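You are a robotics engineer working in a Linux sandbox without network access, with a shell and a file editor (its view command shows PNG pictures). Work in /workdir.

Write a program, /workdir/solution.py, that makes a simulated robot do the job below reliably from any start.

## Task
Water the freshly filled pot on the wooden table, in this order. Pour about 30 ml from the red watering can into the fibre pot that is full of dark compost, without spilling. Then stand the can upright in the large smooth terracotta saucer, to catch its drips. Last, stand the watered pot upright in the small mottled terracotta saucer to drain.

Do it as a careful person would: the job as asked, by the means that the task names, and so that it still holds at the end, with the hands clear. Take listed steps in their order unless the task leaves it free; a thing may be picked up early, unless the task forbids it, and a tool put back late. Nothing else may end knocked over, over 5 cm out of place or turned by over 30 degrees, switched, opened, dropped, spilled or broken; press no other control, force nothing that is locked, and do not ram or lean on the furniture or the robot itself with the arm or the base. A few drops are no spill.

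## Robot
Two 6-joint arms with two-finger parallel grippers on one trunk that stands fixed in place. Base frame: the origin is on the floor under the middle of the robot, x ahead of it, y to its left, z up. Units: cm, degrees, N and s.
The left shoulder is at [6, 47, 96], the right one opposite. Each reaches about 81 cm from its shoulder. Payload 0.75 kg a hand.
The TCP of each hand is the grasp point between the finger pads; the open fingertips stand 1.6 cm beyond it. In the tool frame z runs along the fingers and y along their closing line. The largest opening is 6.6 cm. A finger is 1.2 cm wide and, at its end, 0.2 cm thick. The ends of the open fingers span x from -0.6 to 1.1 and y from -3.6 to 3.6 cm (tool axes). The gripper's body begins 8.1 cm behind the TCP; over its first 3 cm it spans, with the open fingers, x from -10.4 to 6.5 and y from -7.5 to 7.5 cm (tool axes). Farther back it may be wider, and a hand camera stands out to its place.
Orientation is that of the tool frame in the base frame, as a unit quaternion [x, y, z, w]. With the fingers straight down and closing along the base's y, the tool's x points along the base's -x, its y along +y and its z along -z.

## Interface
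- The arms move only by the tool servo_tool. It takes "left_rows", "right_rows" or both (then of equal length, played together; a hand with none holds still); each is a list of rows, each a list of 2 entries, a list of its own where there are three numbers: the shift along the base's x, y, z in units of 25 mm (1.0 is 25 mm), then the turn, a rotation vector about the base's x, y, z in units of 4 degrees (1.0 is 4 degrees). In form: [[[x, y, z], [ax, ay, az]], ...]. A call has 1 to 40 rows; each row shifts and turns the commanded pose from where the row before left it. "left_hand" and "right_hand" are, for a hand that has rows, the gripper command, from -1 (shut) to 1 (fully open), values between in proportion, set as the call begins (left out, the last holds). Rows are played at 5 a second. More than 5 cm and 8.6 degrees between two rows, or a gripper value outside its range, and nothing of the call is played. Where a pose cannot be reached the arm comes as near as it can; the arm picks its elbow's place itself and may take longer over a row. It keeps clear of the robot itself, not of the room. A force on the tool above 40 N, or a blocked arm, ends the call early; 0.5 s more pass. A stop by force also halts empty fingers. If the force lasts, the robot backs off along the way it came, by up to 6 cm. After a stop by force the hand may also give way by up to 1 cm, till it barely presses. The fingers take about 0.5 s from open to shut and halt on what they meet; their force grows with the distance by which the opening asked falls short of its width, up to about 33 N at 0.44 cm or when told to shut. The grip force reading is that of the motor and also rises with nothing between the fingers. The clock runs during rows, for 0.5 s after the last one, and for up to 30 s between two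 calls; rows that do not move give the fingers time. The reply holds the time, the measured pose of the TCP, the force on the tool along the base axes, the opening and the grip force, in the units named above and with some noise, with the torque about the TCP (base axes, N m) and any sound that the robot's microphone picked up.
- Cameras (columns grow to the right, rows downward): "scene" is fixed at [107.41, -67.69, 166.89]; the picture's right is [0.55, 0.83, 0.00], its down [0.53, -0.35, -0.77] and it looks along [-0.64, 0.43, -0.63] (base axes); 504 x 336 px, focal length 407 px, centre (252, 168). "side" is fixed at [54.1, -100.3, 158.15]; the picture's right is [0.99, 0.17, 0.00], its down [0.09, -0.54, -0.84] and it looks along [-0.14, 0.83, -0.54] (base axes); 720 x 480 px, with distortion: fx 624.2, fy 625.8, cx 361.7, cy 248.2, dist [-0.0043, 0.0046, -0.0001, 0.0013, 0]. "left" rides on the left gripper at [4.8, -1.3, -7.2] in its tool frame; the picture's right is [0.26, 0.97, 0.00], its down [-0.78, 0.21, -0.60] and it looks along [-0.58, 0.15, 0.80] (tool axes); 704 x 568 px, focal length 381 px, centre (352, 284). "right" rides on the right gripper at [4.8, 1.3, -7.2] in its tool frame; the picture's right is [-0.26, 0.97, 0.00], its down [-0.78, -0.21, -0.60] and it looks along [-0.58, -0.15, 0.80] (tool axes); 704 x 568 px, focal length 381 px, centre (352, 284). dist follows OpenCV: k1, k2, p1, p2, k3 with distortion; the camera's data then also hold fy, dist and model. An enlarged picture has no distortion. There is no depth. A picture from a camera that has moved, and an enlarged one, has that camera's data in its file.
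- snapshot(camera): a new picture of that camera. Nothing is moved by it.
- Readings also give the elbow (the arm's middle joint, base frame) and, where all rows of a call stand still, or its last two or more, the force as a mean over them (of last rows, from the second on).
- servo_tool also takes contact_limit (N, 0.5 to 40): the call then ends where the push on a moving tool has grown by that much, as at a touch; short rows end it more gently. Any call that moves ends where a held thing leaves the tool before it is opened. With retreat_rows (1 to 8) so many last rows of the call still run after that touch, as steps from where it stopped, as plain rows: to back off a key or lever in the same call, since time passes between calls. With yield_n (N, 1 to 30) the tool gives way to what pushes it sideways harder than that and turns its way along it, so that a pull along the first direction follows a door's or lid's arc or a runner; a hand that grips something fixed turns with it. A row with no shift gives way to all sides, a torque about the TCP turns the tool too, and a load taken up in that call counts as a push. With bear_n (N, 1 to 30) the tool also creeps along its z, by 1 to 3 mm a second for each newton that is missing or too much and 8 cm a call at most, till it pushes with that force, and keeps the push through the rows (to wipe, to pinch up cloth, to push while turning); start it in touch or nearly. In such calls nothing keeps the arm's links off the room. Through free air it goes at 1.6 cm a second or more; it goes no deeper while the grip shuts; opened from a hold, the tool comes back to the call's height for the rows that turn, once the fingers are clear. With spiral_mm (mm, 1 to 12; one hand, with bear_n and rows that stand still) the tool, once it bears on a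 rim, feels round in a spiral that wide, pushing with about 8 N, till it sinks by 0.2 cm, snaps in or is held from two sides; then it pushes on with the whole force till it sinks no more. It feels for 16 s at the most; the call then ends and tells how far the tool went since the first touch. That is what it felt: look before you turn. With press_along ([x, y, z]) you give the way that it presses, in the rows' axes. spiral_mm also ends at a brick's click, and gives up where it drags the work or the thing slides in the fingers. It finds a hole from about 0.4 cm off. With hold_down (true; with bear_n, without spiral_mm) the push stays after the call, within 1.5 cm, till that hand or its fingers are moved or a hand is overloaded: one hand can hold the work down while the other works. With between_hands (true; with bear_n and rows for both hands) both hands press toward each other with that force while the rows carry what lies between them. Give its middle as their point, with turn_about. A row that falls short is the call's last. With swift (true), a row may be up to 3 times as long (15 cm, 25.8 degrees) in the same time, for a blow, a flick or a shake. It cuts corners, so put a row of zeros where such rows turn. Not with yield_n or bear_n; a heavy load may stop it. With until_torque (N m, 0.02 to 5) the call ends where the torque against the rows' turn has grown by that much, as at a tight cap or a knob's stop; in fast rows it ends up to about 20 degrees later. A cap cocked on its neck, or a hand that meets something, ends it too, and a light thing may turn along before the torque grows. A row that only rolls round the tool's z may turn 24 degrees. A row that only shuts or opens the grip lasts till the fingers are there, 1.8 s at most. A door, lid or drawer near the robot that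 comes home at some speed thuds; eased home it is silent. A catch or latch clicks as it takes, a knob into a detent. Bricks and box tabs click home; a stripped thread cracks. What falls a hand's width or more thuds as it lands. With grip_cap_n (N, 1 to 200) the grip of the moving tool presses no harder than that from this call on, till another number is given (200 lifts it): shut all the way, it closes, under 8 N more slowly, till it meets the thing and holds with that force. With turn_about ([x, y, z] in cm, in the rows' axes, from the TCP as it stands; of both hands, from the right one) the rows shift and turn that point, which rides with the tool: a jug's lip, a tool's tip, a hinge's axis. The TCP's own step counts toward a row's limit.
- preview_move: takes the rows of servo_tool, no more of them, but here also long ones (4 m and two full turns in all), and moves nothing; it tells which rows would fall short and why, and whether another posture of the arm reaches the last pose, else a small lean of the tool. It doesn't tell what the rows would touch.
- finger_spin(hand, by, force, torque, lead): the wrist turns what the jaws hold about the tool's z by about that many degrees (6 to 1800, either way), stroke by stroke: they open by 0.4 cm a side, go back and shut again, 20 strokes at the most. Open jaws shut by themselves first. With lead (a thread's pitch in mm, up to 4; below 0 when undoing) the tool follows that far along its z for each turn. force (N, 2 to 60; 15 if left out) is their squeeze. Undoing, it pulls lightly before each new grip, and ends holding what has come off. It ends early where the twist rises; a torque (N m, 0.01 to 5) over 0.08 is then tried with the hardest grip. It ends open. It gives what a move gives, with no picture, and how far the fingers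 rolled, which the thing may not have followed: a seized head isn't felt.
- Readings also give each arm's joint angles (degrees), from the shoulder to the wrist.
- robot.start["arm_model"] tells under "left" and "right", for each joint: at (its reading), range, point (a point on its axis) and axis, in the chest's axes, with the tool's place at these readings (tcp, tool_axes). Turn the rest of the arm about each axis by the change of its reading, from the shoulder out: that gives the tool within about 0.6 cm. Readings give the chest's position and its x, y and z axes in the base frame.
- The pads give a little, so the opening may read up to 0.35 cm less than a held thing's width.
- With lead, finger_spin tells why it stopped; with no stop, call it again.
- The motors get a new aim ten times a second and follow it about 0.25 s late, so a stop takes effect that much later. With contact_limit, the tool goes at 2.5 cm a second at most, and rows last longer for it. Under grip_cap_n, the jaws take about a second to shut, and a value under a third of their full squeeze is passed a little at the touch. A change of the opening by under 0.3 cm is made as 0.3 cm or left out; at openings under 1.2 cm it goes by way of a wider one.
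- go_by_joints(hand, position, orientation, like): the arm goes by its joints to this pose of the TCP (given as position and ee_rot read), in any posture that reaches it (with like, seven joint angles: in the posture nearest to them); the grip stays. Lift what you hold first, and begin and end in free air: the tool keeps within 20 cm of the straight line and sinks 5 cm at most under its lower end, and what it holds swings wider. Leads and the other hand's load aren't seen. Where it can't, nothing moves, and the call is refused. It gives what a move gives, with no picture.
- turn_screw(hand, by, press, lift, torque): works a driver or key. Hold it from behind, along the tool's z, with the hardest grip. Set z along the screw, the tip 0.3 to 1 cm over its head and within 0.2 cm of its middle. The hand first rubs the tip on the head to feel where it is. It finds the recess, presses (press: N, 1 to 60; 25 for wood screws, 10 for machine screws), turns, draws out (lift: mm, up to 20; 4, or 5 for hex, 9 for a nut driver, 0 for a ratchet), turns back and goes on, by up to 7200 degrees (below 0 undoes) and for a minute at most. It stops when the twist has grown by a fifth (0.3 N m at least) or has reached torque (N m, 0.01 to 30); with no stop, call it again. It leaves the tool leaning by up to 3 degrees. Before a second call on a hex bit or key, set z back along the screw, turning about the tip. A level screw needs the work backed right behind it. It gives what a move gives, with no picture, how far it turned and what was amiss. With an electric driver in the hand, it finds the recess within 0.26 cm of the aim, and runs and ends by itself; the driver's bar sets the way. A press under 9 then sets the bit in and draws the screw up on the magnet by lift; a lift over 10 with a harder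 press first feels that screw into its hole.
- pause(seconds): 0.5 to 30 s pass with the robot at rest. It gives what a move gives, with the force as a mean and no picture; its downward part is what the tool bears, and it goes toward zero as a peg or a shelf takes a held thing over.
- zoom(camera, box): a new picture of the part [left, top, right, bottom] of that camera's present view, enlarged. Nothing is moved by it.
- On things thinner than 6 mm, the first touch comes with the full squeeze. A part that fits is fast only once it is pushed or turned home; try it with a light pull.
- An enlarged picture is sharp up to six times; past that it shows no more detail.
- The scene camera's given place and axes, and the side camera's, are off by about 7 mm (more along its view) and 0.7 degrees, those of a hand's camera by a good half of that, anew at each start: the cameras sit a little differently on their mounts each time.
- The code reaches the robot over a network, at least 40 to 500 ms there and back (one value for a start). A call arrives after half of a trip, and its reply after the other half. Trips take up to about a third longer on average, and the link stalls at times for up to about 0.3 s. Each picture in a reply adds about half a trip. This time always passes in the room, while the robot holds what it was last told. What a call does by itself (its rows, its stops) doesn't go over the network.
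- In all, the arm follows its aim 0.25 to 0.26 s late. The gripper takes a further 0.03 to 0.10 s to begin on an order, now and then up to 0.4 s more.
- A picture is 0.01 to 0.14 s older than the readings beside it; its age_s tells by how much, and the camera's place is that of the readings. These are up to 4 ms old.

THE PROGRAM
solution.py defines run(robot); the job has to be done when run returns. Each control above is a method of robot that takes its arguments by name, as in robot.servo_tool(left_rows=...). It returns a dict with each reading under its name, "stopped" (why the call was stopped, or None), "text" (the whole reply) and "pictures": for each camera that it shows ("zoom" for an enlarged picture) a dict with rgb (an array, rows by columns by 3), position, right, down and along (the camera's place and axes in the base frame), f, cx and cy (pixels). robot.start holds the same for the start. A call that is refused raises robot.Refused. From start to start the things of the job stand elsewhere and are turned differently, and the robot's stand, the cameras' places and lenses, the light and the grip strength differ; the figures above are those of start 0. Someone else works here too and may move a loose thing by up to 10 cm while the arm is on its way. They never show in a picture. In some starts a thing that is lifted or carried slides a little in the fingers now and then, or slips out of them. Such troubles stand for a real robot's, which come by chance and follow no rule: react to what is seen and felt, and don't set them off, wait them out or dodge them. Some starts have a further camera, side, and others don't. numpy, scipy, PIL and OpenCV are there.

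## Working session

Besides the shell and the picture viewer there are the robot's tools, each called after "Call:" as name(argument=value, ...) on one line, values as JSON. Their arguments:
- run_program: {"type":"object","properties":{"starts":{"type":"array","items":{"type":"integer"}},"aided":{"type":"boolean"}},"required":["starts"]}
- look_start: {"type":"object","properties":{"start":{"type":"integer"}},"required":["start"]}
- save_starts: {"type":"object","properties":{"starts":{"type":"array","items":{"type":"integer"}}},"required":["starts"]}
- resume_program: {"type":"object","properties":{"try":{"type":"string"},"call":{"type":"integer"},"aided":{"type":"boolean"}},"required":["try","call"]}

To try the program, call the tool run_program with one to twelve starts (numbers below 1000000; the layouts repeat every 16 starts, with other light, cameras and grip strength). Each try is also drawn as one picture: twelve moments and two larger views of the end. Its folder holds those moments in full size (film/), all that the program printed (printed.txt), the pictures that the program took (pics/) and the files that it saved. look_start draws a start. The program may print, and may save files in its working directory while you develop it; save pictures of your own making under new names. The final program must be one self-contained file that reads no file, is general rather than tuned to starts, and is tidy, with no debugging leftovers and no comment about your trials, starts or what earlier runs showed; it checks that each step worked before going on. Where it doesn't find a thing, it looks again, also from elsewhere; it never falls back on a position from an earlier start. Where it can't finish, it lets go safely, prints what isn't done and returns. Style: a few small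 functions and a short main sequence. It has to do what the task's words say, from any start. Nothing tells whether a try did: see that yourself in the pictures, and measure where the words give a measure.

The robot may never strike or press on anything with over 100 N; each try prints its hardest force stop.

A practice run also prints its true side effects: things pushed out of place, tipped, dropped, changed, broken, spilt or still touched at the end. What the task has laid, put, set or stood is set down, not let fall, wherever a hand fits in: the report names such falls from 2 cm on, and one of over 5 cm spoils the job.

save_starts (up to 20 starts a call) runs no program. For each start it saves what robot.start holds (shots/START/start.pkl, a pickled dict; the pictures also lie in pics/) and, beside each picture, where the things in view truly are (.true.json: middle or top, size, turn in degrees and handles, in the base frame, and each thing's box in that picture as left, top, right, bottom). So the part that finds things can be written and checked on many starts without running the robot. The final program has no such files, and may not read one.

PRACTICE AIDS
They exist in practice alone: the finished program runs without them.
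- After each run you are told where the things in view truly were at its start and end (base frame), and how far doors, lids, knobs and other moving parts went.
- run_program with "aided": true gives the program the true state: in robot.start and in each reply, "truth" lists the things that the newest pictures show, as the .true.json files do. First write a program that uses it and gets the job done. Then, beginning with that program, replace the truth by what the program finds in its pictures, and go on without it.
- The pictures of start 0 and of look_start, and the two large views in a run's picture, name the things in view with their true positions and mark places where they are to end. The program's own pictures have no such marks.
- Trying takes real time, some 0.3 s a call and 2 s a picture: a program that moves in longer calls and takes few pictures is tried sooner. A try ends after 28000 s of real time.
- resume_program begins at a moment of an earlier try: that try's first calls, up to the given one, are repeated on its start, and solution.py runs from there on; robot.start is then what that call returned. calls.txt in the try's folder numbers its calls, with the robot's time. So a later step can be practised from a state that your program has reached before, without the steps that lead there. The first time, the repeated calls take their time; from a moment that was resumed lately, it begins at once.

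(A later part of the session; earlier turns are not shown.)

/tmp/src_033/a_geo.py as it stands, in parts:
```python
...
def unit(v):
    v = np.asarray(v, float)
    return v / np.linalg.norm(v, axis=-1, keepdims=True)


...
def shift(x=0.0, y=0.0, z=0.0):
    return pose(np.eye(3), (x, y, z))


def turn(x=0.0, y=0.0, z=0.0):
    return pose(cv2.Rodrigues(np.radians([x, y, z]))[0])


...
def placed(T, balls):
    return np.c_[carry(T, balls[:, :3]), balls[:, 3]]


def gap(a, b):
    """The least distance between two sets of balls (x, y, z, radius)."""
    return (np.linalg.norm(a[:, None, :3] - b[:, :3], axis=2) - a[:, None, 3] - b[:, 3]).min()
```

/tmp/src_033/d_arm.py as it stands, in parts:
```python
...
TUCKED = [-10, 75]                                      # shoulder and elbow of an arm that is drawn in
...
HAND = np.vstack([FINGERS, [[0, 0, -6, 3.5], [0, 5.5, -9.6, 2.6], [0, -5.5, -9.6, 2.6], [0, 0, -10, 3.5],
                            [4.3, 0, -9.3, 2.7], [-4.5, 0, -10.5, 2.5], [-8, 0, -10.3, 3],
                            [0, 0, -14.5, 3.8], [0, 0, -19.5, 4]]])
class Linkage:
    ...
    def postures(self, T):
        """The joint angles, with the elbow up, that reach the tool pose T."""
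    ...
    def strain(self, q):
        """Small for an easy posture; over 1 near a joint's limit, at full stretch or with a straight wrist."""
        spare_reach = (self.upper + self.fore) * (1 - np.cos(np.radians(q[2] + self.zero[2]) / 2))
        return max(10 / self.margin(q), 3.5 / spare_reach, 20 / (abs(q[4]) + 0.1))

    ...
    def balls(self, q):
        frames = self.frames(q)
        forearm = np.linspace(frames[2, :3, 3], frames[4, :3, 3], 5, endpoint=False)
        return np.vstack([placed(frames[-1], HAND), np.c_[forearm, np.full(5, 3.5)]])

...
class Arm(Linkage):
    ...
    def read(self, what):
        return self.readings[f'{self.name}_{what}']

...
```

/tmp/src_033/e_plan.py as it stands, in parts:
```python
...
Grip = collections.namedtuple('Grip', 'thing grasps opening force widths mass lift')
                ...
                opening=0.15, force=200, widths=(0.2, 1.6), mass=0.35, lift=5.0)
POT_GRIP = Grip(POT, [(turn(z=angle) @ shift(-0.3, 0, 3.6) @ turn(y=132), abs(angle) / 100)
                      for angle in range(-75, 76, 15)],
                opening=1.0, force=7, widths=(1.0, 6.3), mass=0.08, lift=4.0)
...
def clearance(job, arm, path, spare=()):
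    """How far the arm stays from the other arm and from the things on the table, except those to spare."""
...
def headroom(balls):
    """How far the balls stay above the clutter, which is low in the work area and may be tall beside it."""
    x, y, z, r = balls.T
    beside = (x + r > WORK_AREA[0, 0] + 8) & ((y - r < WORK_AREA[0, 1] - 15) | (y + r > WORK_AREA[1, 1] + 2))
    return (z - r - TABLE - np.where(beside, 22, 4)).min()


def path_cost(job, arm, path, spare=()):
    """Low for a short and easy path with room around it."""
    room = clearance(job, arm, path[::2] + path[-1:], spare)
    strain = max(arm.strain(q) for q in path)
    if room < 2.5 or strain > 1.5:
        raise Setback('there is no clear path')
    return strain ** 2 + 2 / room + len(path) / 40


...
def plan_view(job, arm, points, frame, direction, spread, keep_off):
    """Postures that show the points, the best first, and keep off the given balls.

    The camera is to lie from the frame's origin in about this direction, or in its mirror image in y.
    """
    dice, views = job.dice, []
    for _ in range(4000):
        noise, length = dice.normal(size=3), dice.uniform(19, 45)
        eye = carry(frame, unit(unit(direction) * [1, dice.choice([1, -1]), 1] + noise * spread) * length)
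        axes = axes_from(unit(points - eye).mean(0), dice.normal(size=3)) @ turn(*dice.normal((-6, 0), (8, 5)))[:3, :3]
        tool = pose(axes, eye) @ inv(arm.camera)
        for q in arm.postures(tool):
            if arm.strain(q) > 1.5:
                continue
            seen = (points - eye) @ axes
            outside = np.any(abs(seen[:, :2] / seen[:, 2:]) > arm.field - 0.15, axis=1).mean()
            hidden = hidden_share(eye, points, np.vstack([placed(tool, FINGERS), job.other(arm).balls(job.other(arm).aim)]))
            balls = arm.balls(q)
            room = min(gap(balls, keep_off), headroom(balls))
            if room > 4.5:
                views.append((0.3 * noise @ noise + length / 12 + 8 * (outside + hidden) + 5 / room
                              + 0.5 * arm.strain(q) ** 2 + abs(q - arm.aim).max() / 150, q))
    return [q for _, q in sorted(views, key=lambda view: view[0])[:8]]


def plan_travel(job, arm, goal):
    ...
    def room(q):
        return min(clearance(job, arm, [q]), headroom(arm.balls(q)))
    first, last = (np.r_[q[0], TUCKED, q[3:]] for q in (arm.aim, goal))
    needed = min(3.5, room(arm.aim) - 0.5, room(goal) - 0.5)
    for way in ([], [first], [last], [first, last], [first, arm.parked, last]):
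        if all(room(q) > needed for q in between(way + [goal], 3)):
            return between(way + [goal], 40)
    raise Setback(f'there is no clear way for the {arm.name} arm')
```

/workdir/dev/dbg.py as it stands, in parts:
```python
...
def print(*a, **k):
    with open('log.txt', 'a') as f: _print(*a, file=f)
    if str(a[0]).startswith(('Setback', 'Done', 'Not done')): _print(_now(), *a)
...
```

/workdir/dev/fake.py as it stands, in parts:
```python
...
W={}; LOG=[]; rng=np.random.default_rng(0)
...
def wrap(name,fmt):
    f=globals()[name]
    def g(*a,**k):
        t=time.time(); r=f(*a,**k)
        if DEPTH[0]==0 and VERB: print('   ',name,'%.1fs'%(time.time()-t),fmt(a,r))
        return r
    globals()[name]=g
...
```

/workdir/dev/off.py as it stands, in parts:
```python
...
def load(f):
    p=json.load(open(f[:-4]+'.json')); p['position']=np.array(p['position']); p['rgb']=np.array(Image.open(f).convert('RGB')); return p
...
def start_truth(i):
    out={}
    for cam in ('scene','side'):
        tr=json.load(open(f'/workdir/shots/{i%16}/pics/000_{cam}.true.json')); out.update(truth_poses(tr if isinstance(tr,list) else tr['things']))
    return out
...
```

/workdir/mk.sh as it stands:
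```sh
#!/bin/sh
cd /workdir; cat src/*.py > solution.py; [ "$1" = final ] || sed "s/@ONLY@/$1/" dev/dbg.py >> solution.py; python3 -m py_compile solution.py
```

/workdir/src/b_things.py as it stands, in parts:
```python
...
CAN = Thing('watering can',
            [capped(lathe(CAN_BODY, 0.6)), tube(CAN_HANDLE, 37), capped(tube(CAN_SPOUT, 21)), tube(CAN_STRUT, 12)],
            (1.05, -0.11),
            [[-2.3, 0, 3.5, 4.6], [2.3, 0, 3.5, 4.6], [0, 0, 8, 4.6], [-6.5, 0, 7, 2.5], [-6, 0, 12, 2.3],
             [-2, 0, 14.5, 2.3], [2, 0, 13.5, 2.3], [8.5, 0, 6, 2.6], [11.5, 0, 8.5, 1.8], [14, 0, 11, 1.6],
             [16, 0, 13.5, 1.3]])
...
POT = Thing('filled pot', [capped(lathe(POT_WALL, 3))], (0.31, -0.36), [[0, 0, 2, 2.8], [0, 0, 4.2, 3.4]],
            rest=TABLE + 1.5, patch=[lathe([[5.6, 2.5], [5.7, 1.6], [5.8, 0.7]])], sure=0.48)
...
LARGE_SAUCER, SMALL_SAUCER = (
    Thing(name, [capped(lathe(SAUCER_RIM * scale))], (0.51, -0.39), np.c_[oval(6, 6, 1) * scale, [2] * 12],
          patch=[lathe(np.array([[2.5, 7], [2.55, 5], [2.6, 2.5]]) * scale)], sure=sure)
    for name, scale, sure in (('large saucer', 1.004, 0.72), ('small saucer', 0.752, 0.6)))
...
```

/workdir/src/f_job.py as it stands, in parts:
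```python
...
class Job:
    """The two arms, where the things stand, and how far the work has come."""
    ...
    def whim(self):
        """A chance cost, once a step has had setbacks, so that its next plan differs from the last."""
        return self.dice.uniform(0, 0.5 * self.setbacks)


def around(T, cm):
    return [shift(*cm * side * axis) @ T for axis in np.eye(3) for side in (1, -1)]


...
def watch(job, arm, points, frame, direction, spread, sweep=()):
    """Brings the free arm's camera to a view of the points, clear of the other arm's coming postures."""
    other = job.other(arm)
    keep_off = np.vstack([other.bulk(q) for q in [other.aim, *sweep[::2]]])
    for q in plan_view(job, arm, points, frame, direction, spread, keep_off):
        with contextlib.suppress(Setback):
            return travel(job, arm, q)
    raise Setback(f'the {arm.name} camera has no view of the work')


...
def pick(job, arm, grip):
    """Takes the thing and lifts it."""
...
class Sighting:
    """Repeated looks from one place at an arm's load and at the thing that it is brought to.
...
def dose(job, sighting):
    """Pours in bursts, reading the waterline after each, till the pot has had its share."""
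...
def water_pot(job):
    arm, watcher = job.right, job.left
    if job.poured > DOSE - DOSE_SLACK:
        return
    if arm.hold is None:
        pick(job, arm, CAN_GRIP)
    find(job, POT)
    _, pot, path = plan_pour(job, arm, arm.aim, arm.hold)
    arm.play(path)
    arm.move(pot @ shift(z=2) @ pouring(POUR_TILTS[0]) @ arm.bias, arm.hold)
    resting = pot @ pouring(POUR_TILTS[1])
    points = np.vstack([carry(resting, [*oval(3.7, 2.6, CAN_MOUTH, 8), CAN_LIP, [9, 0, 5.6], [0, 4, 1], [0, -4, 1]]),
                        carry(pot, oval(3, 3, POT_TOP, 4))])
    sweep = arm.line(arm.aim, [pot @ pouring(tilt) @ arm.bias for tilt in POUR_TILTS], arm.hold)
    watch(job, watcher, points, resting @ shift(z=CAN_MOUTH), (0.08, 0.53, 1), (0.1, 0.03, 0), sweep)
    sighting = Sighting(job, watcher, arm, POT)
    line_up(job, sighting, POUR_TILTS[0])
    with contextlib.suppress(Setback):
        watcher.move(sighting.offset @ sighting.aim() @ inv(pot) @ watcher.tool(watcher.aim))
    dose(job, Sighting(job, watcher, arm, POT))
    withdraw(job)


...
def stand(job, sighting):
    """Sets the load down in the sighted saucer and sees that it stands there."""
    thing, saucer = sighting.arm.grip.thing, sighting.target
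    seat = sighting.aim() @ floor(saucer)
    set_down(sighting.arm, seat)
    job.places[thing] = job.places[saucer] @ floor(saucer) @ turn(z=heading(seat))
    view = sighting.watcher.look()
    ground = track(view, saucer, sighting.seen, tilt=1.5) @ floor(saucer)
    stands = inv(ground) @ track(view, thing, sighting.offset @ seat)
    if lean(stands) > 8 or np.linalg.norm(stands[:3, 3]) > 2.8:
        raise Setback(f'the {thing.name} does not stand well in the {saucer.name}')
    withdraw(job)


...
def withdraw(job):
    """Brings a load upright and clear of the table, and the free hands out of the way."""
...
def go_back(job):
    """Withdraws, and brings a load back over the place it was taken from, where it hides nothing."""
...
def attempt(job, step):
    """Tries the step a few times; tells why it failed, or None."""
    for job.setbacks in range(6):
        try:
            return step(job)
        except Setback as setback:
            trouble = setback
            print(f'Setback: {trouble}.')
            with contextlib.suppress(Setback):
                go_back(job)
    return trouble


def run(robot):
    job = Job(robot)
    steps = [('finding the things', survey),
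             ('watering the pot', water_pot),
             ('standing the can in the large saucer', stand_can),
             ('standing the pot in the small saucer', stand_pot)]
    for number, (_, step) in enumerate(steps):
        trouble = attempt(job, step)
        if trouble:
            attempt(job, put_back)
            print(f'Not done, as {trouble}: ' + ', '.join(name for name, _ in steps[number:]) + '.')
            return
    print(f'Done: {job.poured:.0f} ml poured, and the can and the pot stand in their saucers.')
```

```bash
cd /workdir; cat dev/fake.py; grep -B14 -A6 "no clear way" runs/034_start177/log.txt | cut -c1-170
```

```text
exec(open('dev/off.py').read())
import traceback
class Robot:
    class Refused(Exception): pass
    servo_tool='servo'; go_by_joints='joints'; pause='pause'
W={}; LOG=[]; rng=np.random.default_rng(0)
def call(self,control,**a):
    T=self.tool(self.aim); r=self.readings; n=self.name
    r[n+'_position']=T[:3,3]; r[n+'_ee_rot']=Rotation.from_matrix(T[:3,:3]).as_quat(); r[n+'_joint angles']=np.insert(self.aim*self.sign,2,0)
    if n+'_hand' in a: r[n+'_grip_width']=3.3*(a[n+'_hand']+1) if a[n+'_hand']>-1 else np.mean(self.grip.widths)
    if self.hold is not None: W[self.grip.thing]=T@self.hold
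    W['calls']+=1; W['jumps']+=control=='joints'
Arm.call=call; Arm.look=lambda self: FV()
def locate(view,thing,guess,tilt=0): return W[thing]
track=locate
def pot_in_fingers(v,t,h): return h
class FV:
    hidden=np.zeros((9,9),bool)
    def cover(s,*a): return np.zeros((9,9),np.uint8)
def find(job,thing):
    T=W[thing]; job.places[thing]=shift(*T[:2,3]+W['err'],thing.rest)@turn(z=heading(T) if thing is CAN else 0); return job.places[thing]
def water_volume(*a): return W['V']
def misreading(job,arm): return np.eye(4)
_burst=burst
def burst(*a): _burst(*a); W['V']-=5*(a[-1]+.35)
def wrap(name,fmt):
    f=globals()[name]
    def g(*a,**k):
        t=time.time(); r=f(*a,**k)
        if DEPTH[0]==0 and VERB: print('   ',name,'%.1fs'%(time.time()-t),fmt(a,r))
        return r
    globals()[name]=g
DEPTH=[0]; VERB=len(sys.argv)>2
_pg=plan_grasp
def plan_grasp(*a):
    DEPTH[0]+=1
    try: return _pg(*a)
    finally: DEPTH[0]-=1
wrap('plan_grasp',lambda a,r:f"tool az {np.degrees(np.arctan2(r[0][1,2],r[0][0,2])):.0f} flip {r[0][0,0]>0} q {r[1].round()}")
wrap('plan_pour',lambda a,r:f"cost {r[0]:.2f} az {heading(r[1]):.0f} q {r[2][-1].round()} n {len(r[2])}")
wrap('plan_seat',lambda a,r:f"az {heading(r[0]):.0f} q {r[1][-1].round()} n {len(r[1])} facing {unit((a[0].other(a[1]).shoulder-a[2])*[1,1,0])@(r[0]@inv(a[1].hold))[:3,2]:.2f} strain {max(a[1].strain(q) for q in r[1]+r[2]):.2f}")
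def vf(a,r):
    if not r: return 'none'
    job,arm,pts,frame=a[:4]; e=carry(inv(frame),(arm.tool(r[0])@arm.camera)[:3,3])
    return f"{len(r)} q {r[0].round()} eye {e.round()} d {np.linalg.norm(e):.0f} gap {gap(arm.balls(r[0]),a[6]):.1f} hid {hidden_share(carry(frame,e),pts,job.other(arm).balls(job.other(arm).aim)):.2f} strain {arm.strain(r[0]):.2f}"
wrap('plan_view',vf)
if __name__=='__main__':
  for i in eval(sys.argv[1]):
    r=Robot(); r.start=pickle.load(open(f'shots/{i%16}/start.pkl','rb'))
    W.clear(); W.update(start_truth(i)); W.update(calls=0,jumps=0,V=rng.uniform(150,400),err=rng.normal(0,1,2))
    if i>=16:
        th=[CAN,POT,LARGE_SAUCER,SMALL_SAUCER][rng.integers(4)]; a=rng.uniform(0,6.28); d=rng.uniform(4,10); W[th]=shift(d*np.cos(a),d*np.sin(a))@W[th]; print(th.name,d*np.cos(a),d*np.sin(a))
    t=time.time(); print(i,end=' ' if not VERB else '\n')
    try: run(r)
    except Exception: traceback.print_exc()
    print('      calls',W['calls'],'jumps',W['jumps'],'%.0fs'%(time.time()-t))
 197.9   see#65 large s [ 38.49 -20.15  85.58] ypr [ 2.8  2.1 -1.2] 1.00/15 off 0.0 d 38 T
 197.9 aim load in target [0.26 0.02 4.1 ] ypr [0.  0.1 0.3]
 201.0 bring err [-0.19  0.04 -0.01  0.39  0.26 -0.24] width 0.66
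 201.0   see#66 waterin [ 37.99 -19.82  87.43] ypr [-27.5   1.9  -1.5] 0.97/15 off 0.5 d 36 T
 201.0   see#66 large s [ 38.49 -20.17  85.53] ypr [ 2.8  2.2 -1.1] 1.00/15 off 0.1 d 38 T
 201.0 aim load in target [-0.64  0.01  1.89] ypr [0.  0.7 0.4]
 203.5 bring err [-0.08  0.19  0.07  0.6  -0.03 -0.13] width 0.66
 203.5   see#67 waterin [ 38.39 -19.98  87.33] ypr [-27.4   1.5  -1.5] 0.97/15 off 0.1 d 36 T
 203.5   see#67 large s [ 38.44 -20.21  85.61] ypr [ 3.   2.9 -2.1] 1.00/15 off 0.1 d 38 T
 203.5 aim load in target [-0.19  0.12  1.72] ypr [0.  0.4 0.4]
 203.5 aim load in target [-0.19  0.12  1.72] ypr [0.  0.4 0.4]
 216.8 set_down [ 37.52 -19.69  86.35] ypr [-33.5   7.8  -0.5]
 216.8   see#68 large s [ 38.47 -20.23  85.56] ypr [ 3.   2.8 -2. ] 1.00/15 off 0.1 d 38 T
 216.8   see#68 waterin [ 38.28 -19.97  86.35] ypr [-27.4   1.6  -1.6] 0.98/15 off 0.3 d 37 T
Setback: there is no clear way for the right arm.
 223.7 find watering can [ 38.51 -18.84] -31 [0.88, 0.64, 0.62, 0.94, 0.39, 0.72, 0.96, 0.91]
 223.7 plan_grasp [-2.9  0.  15.8] ypr [180.  16.  90.] q [  3. -22. 165. 118.  70. -73.]
 238.0   see#73 waterin [ 39.4  -20.64  86.37] ypr [-33.7   3.6   0.9] 0.86/18 off 2.4 d 21 L
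 240.9   see#74 waterin [ 39.26 -20.55  86.26] ypr [-33.6   3.6   0.9] 0.87/15 off 0.2 d 18 T
 243.8   see#75 waterin [ 39.03 -20.47  86.07] ypr [-33.7   3.8   0.8] 0.90/15 off 0.3 d 14 T
 249.4   see#76 waterin [ 38.81 -20.3   85.93] ypr [-33.9   3.7   0.7] 0.87/15 off 0.3 d 10 T
```

```bash
cd /workdir; python3 - <<'E'
s=open('dev/fake.py').read()
old=s[s.index("    if i>=16:"):s.index("    t=time.time(); print(i")]
new='''    if i>=16:
        rng=np.random.default_rng(i); th=[CAN,POT,CAN,POT,LARGE_SAUCER,SMALL_SAUCER][rng.integers(6)]; edge=W[POT][0,3]-20.7
        tray=np.array([[W[POT][0,3]+2.9+x,W[POT][1,3]+y,85,2] for x in np.linspace(-7.3,7.3,6) for y in np.linspace(-12,12,9)])
        while True:
            a=rng.uniform(0,6.28); d=rng.uniform(5,10); T=shift(d*np.cos(a),d*np.sin(a))@W[th]; b=placed(T,th.balls)
            others=np.vstack([placed(W[t],t.balls) for t in (CAN,POT,LARGE_SAUCER,SMALL_SAUCER) if t is not th]+([] if th is POT else [tray]))
            if gap(b,others)>-.8 and T[0,3]-(7 if th is not POT else 3)>edge: break
        W[th]=T; print(th.name,'%.1f %.1f'%(d*np.cos(a),d*np.sin(a)),T[:2,3],end=' ')
'''
open('dev/fake.py','w').write(s.replace(old,new))
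E
(OMP_NUM_THREADS=1 timeout 560 python3 -u dev/fake.py "range(16,80)" > /tmp/f1.txt 2>&1 & OMP_NUM_THREADS=1 timeout 560 python3 -u dev/fake.py "range(80,144)" > /tmp/f2.txt 2>&1; wait); cat /tmp/f1.txt /tmp/f2.txt | grep -v calls | cut -c1-150 | awk '!/Done: .*saucers/ || /^Done/' | uniq -c; cat /tmp/f1.txt /tmp/f2.txt | grep -c Done:
```

```text
      1 filled pot 5.7 -2.9 [64.38  2.52] 19 Setback: no way was found for the arm.
      5 Setback: no way was found for the arm.
      1 Not done, as no way was found for the arm: standing the pot in the small saucer.
      1 filled pot 6.6 -5.9 [60.3  -0.46] 28 Setback: no way was found for the arm.
      5 Setback: no way was found for the arm.
      1 Not done, as no way was found for the arm: standing the pot in the small saucer.
      1 filled pot 0.6 -5.6 [54.32 -5.2 ] 41 Setback: the left camera has no view of the work.
      1 Setback: the left camera has no view of the work.
      1 Done: 30 ml poured, and the can and the pot stand in their saucers.
      1 filled pot 5.6 3.0 [64.33  3.47] 46 Setback: no way was found for the arm.
      5 Setback: no way was found for the arm.
      1 Not done, as no way was found for the arm: standing the pot in the small saucer.
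      1 filled pot 4.5 -4.3 [63.21  1.13] 58 Setback: no way was found for the arm.
      5 Setback: no way was found for the arm.
      1 Not done, as no way was found for the arm: standing the pot in the small saucer.
      1 filled pot -1.1 -6.5 [57.6  -6.02] 70 Setback: no way was found for the arm.
      5 Setback: no way was found for the arm.
      1 Not done, as no way was found for the arm: standing the pot in the small saucer.
      1 filled pot 4.7 -7.4 [63.43 -1.96] 109 Setback: no way was found for the arm.
      5 Setback: no way was found for the arm.
      1 Not done, as no way was found for the arm: standing the pot in the small saucer.
      1 filled pot 7.0 -6.9 [60.68 -1.46] 116 Setback: no way was found for the arm.
      5 Setback: no way was found for the arm.
      1 Not done, as no way was found for the arm: standing the pot in the small saucer.
      1 filled pot 5.0 -1.9 [63.67 -1.42] 126 Setback: no way was found for the arm.
      5 Setback: no way was found for the arm.
      1 Not done, as no way was found for the arm: standing the pot in the small saucer.
      1 filled pot 1.7 -7.6 [60.4  -2.21] 138 Setback: no way was found for the arm.
      5 Setback: no way was found for the arm.
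      1 Not done, as no way was found for the arm: standing the pot in the small saucer.
119
```

```bash
cd /workdir; grep -E "find filled|#32|#33" runs/027_start122/log.txt | cut -c1-150; cat > dev/t52.py <<'E'
exec(open('dev/off.py').read())
class R:
    pass
r=R(); r.start=pickle.load(open('shots/0/start.pkl','rb')); job=Job(r); a=job.left
print(a.upper,a.fore,a.hand,a.shoulder,a.range)
for pitch in (132,125,118,110):
    for d in np.arange(68,82,1.):
        u=unit([55,-47,0]); p=a.shoulder*[1,1,0]+u*d; T=shift(p[0],p[1],86.5)@turn(z=-40.5)@shift(-.3,0,3.6)@turn(y=pitch)
        q=a.postures(T)
        if q: print(pitch,d,'%.2f'%min(a.strain(x) for x in q),end=' | ')
    print('low %.1f'%min((placed(T,HAND[6:])[:,2]-HAND[6:,3])-86.5))
E
python3 dev/t52.py
```

```text
   0.0 find filled pot [58.02  5.29] 0 [0.77, 0.44, 0.28, 0.77, 0.29, 0.13, 0.83, 0.74]
  36.8 find filled pot [58.16  1.73] 0 [0.54, 0.55, 0.32, 0.3, 0.0, 0.1, 0.32, 0.68]
  52.1   see#32 waterin [39.34  1.26 92.26] ypr [-1.9 19.4  2. ] [0.4, 0.97] off 2.1 d 37 L
  52.1   see#33 waterin [39.65 -1.36 90.65] ypr [-2.5 18.1 -0.8] [0.0, 0.92] off 4.6 d 116 L
  52.1   see#32 filled  [58.41  6.97 87.44] ypr [-0.6  0.9  3.6] [0.18, 0.66, 0.37, 0.14, 0.24, 0.11, 0.25, 0.3, 0.32, 0.2, 0.66, 0.12, 0.65, 0.23] of
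 154.5 find filled pot [57.99  5.39] 0 [0.75, 0.28, 0.14, 0.75, 0.26]
30.58297238660755 30.002391571339775 19.971424586143073 [ 6.   47.   95.99] [[-175.  175.]
 [-104.   70.]
 [   2.  178.]
 [-175.  175.]
 [-105.  126.]
 [-175.  175.]]
132 68.0 0.92 | 132 69.0 0.85 | 132 70.0 0.78 | 132 71.0 0.83 | 132 72.0 1.08 | 132 73.0 1.56 | 132 74.0 2.79 | 132 75.0 13.34 | low 3.9
125 68.0 2.12 | 125 69.0 1.79 | 125 70.0 1.53 | 125 71.0 1.33 | 125 72.0 1.16 | 125 73.0 1.02 | 125 74.0 1.18 | 125 75.0 1.77 | 125 76.0 3.55 | low 2.7
118 68.0 7.82 | 118 69.0 22.49 | 118 70.0 18.70 | 118 71.0 6.82 | 118 72.0 4.06 | 118 73.0 2.83 | 118 74.0 2.12 | 118 75.0 1.66 | 118 76.0 1.45 | 118 77.0 2.47 | low 1.5
110 68.0 1.29 | 110 69.0 1.44 | 110 70.0 1.64 | 110 71.0 1.93 | 110 72.0 2.36 | 110 73.0 3.09 | 110 74.0 4.65 | 110 75.0 10.27 | 110 76.0 22.95 | 110 77.0 5.17 | 110 78.0 2.67 | low 0.0
```

```bash
cd /workdir; python3 - <<'E'
s=open('src/e_plan.py').read()
s=s.replace("""POT_GRIP = Grip(POT, [(turn(z=angle) @ shift(-0.3, 0, 3.6) @ turn(y=132), abs(angle) / 100)
                      for angle in range(-75, 76, 15)],""","""POT_GRIP = Grip(POT, [(turn(z=angle) @ shift(-0.3, 0, 3.6) @ turn(y=132 - flatter), abs(angle) / 100 + flatter / 4)
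                      for angle in range(-75, 76, 15) for flatter in (0, 10)],""")
s=s.replace("if room < 2.5 or strain > 1.5:","if room < 2.5 or strain > job.most_strain():")
s=s.replace("if arm.strain(q) > 1.5:","if arm.strain(q) > job.most_strain():")
s=s.replace("""        return min(clearance(job, arm, [q]), headroom(arm.balls(q)))
    first, last = (np.r_[q[0], TUCKED, q[3:]] for q in (arm.aim, goal))
    needed = min(3.5, room(arm.aim) - 0.5, room(goal) - 0.5)
    for way in ([], [first], [last], [first, last], [first, arm.parked, last]):
""","""        return min(clearance(job, arm, [q]), headroom(arm.balls(q)))

    def aside(q):
        return np.clip(job.dice.normal(q, 15), *(arm.range + [5, -5]).T)
    first, last = (np.r_[q[0], TUCKED, q[3:]] for q in (arm.aim, goal))
    needed = min(3.5, room(arm.aim) - 0.5, room(goal) - 0.5)
    detours = [[aside(arm.aim), first, last, aside(goal)] for _ in range(40 * job.setbacks)]
    for way in ([], [first], [last], [first, last], [first, arm.parked, last], *detours):
""")
open('src/e_plan.py','w').write(s)
s=open('src/f_job.py').read()
s=s.replace("""        return self.dice.uniform(0, 0.5 * self.setbacks)
""","""        return self.dice.uniform(0, 0.5 * self.setbacks)

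    def most_strain(self):
        \"\"\"Awkward postures are put up with once the easy ones have failed.\"\"\"
        return 1.5 + 0.4 * self.setbacks
""")
s=s.replace("""    dose(job, Sighting(job, watcher, arm, POT))
    withdraw(job)
""","""    dose(job, Sighting(job, watcher, arm, POT))
""")
s=s.replace("""does not stand well in the {saucer.name}')
    withdraw(job)
""","""does not stand well in the {saucer.name}')
""")
s=s.replace('''    """Tries the step a few times; tells why it failed, or None."""
    for job.setbacks in range(6):''','''    """Tries the step a few times, now and then with a fresh grasp; tells why it failed, or None."""
    for job.setbacks in range(7):''')
s=s.replace("""            with contextlib.suppress(Setback):
                go_back(job)
    return trouble""","""            with contextlib.suppress(Setback):
                (put_back if job.setbacks in (2, 4) else go_back)(job)
    return trouble""")
s=s.replace("""        trouble = attempt(job, step)
        if trouble:
            attempt(job, put_back)
            print(""","""        trouble = attempt(job, step)
        attempt(job, put_back if trouble else withdraw)
        if trouble:
            print(""")
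open('src/f_job.py','w').write(s)
s=open('dev/fake.py').read()
s=s.replace("        W[th]=T; print(","        W['late']=(th,T) if i%2 and th is not CAN else None\n        if not W['late']: W[th]=T\n        print(")
s=s.replace("def wrap(name,fmt):","_pick=pick\ndef pick(*a):\n    _pick(*a)\n    if W.get('late'): W[W['late'][0]]=W['late'][1]; W['late']=None\ndef wrap(name,fmt):")
s=s.replace("th=[CAN,POT,CAN,POT,LARGE_SAUCER,SMALL_SAUCER]","th=[CAN,POT,POT,POT,LARGE_SAUCER,SMALL_SAUCER]")
s=s.replace("for i in eval(sys.argv[1]):","for i in eval(sys.argv[1]):").replace("start_truth(i))","start_truth(i//2 if i>=16 else i))").replace("shots/{i%16}","shots/{(i//2 if i>=16 else i)%16}")
open('dev/fake.py','w').write(s)
E
tail -45 src/f_job.py; grep -n "^ 2[12][0-9]" runs/034_start177/arm.txt | cut -c1-90 | head -12
(OMP_NUM_THREADS=1 timeout 560 python3 -u dev/fake.py "range(32,96)" > /tmp/f1.txt 2>&1 & OMP_NUM_THREADS=1 timeout 560 python3 -u dev/fake.py "range(96,160)" > /tmp/f2.txt 2>&1; wait); cat /tmp/f1.txt /tmp/f2.txt | grep -v calls | cut -c1-150 | awk '!/Done: .*saucers/ || /^Done/' | uniq -c; cat /tmp/f1.txt /tmp/f2.txt | grep -c Done:
```

```text
    """Withdraws, and brings a load back over the place it was taken from, where it hides nothing."""
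    withdraw(job)
    for arm in (job.left, job.right):
        if arm.holds():
            centre = job.places[POT if arm.grip.thing is CAN else CAN][:3, 3]
            over = shift(z=arm.grip.lift) @ arm.origin
            arm.play(arm.line(arm.aim, arc(load_pose(arm), over, centre), arm.hold))
            arm.move(over, arm.hold)


def put_back(job):
    """Stands a load where it was taken from, and clears the hands."""
    go_back(job)
    for arm in (job.left, job.right):
        if arm.holds():
            set_down(arm, arm.origin)
    withdraw(job)


def attempt(job, step):
    """Tries the step a few times, now and then with a fresh grasp; tells why it failed, or None."""
    for job.setbacks in range(7):
        try:
            return step(job)
        except Setback as setback:
            trouble = setback
            print(f'Setback: {trouble}.')
            with contextlib.suppress(Setback):
                (put_back if job.setbacks in (2, 4) else go_back)(job)
    return trouble


def run(robot):
    job = Job(robot)
    steps = [('finding the things', survey),
             ('watering the pot', water_pot),
             ('standing the can in the large saucer', stand_can),
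             ('standing the pot in the small saucer', stand_pot)]
    for number, (_, step) in enumerate(steps):
        trouble = attempt(job, step)
        attempt(job, put_back if trouble else withdraw)
        if trouble:
            print(f'Not done, as {trouble}: ' + ', '.join(name for name, _ in steps[number:]) + '.')
            return
    print(f'Done: {job.poured:.0f} ml poured, and the can and the pot stand in their saucers.')
37: 211.3 r 7 q [ 28.7  -0.7 144.6 -32.6 -59.1 -79.3] e [-0.29 -0.6  -0.37 -0.81  0.47  0.
38: 214.4 r 11 q [  5.  -21.8 161.5 -58.2 -66.7 -64.4] e [-0.54 -0.53 -0.39 -0.51 -0.27  0
39: 216.8 r 7 q [  5.  -21.8 161.5 -58.2 -66.7 -64.4] e [-0.44 -0.43 -0.69 -0.71  0.23  0.
      1 large saucer 3.9 -6.7 [ 46.27 -42.4 ] 50 Setback: there is no clear way for the right arm.
      1 Done: 30 ml poured, and the can and the pot stand in their saucers.
      1 filled pot 1.1 -8.3 [59.83 -7.78] 61 Setback: no way was found for the arm.
      1 Setback: no way was found for the arm.
      1 Done: 30 ml poured, and the can and the pot stand in their saucers.
      1 filled pot -0.1 -8.9 [53.55 -3.5 ] 62 Setback: the left camera has no view of the work.
      1 Setback: the left camera has no view of the work.
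      1 Done: 30 ml poured, and the can and the pot stand in their saucers.
      1 filled pot 4.8 -6.8 [58.53 -6.43] 68 Setback: no way was found for the arm.
      1 Setback: no way was found for the arm.
      1 Done: 30 ml poured, and the can and the pot stand in their saucers.
      1 filled pot 8.4 -0.8 [67.07 -0.29] 76 Setback: the left camera has no view of the work.
      2 Setback: the left camera has no view of the work.
      7 Setback: no way was found for the arm.
      1 Not done, as no way was found for the arm: standing the pot in the small saucer.
      1 filled pot 7.1 -5.2 [65.77  0.25] 84 Setback: no way was found for the arm.
      1 Done: 30 ml poured, and the can and the pot stand in their saucers.
      1 filled pot 4.7 -7.4 [63.43 -6.86] 109 Setback: no way was found for the arm.
      6 Setback: no way was found for the arm.
      1 Not done, as no way was found for the arm: standing the pot in the small saucer.
      1 filled pot 3.3 4.6 [52.04 15.05] 113 Setback: no way was found for the arm.
      2 Setback: no way was found for the arm.
      1 Done: 30 ml poured, and the can and the pot stand in their saucers.
      1 filled pot 7.0 -6.9 [65.68 -1.46] 116 Setback: the left camera has no view of the work.
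      7 Setback: no way was found for the arm.
      1 Not done, as no way was found for the arm: standing the pot in the small saucer.
      1 filled pot 1.0 9.4 [59.67 19.84] 129 Setback: no way was found for the arm.
      6 Setback: no way was found for the arm.
      1 Not done, as no way was found for the arm: watering the pot, standing the can in the large saucer, standing the pot in the small saucer.
      1 filled pot -1.1 9.3 [47.62 19.69] 145 Setback: no way was found for the arm.
      2 Setback: no way was found for the arm.
      1 Done: 30 ml poured, and the can and the pot stand in their saucers.
      1 large saucer -0.3 5.2 [ 42.46 -14.46] 152 
106
```

```bash
cd /workdir; ./mk.sh noside
```

```text
(no output)
```

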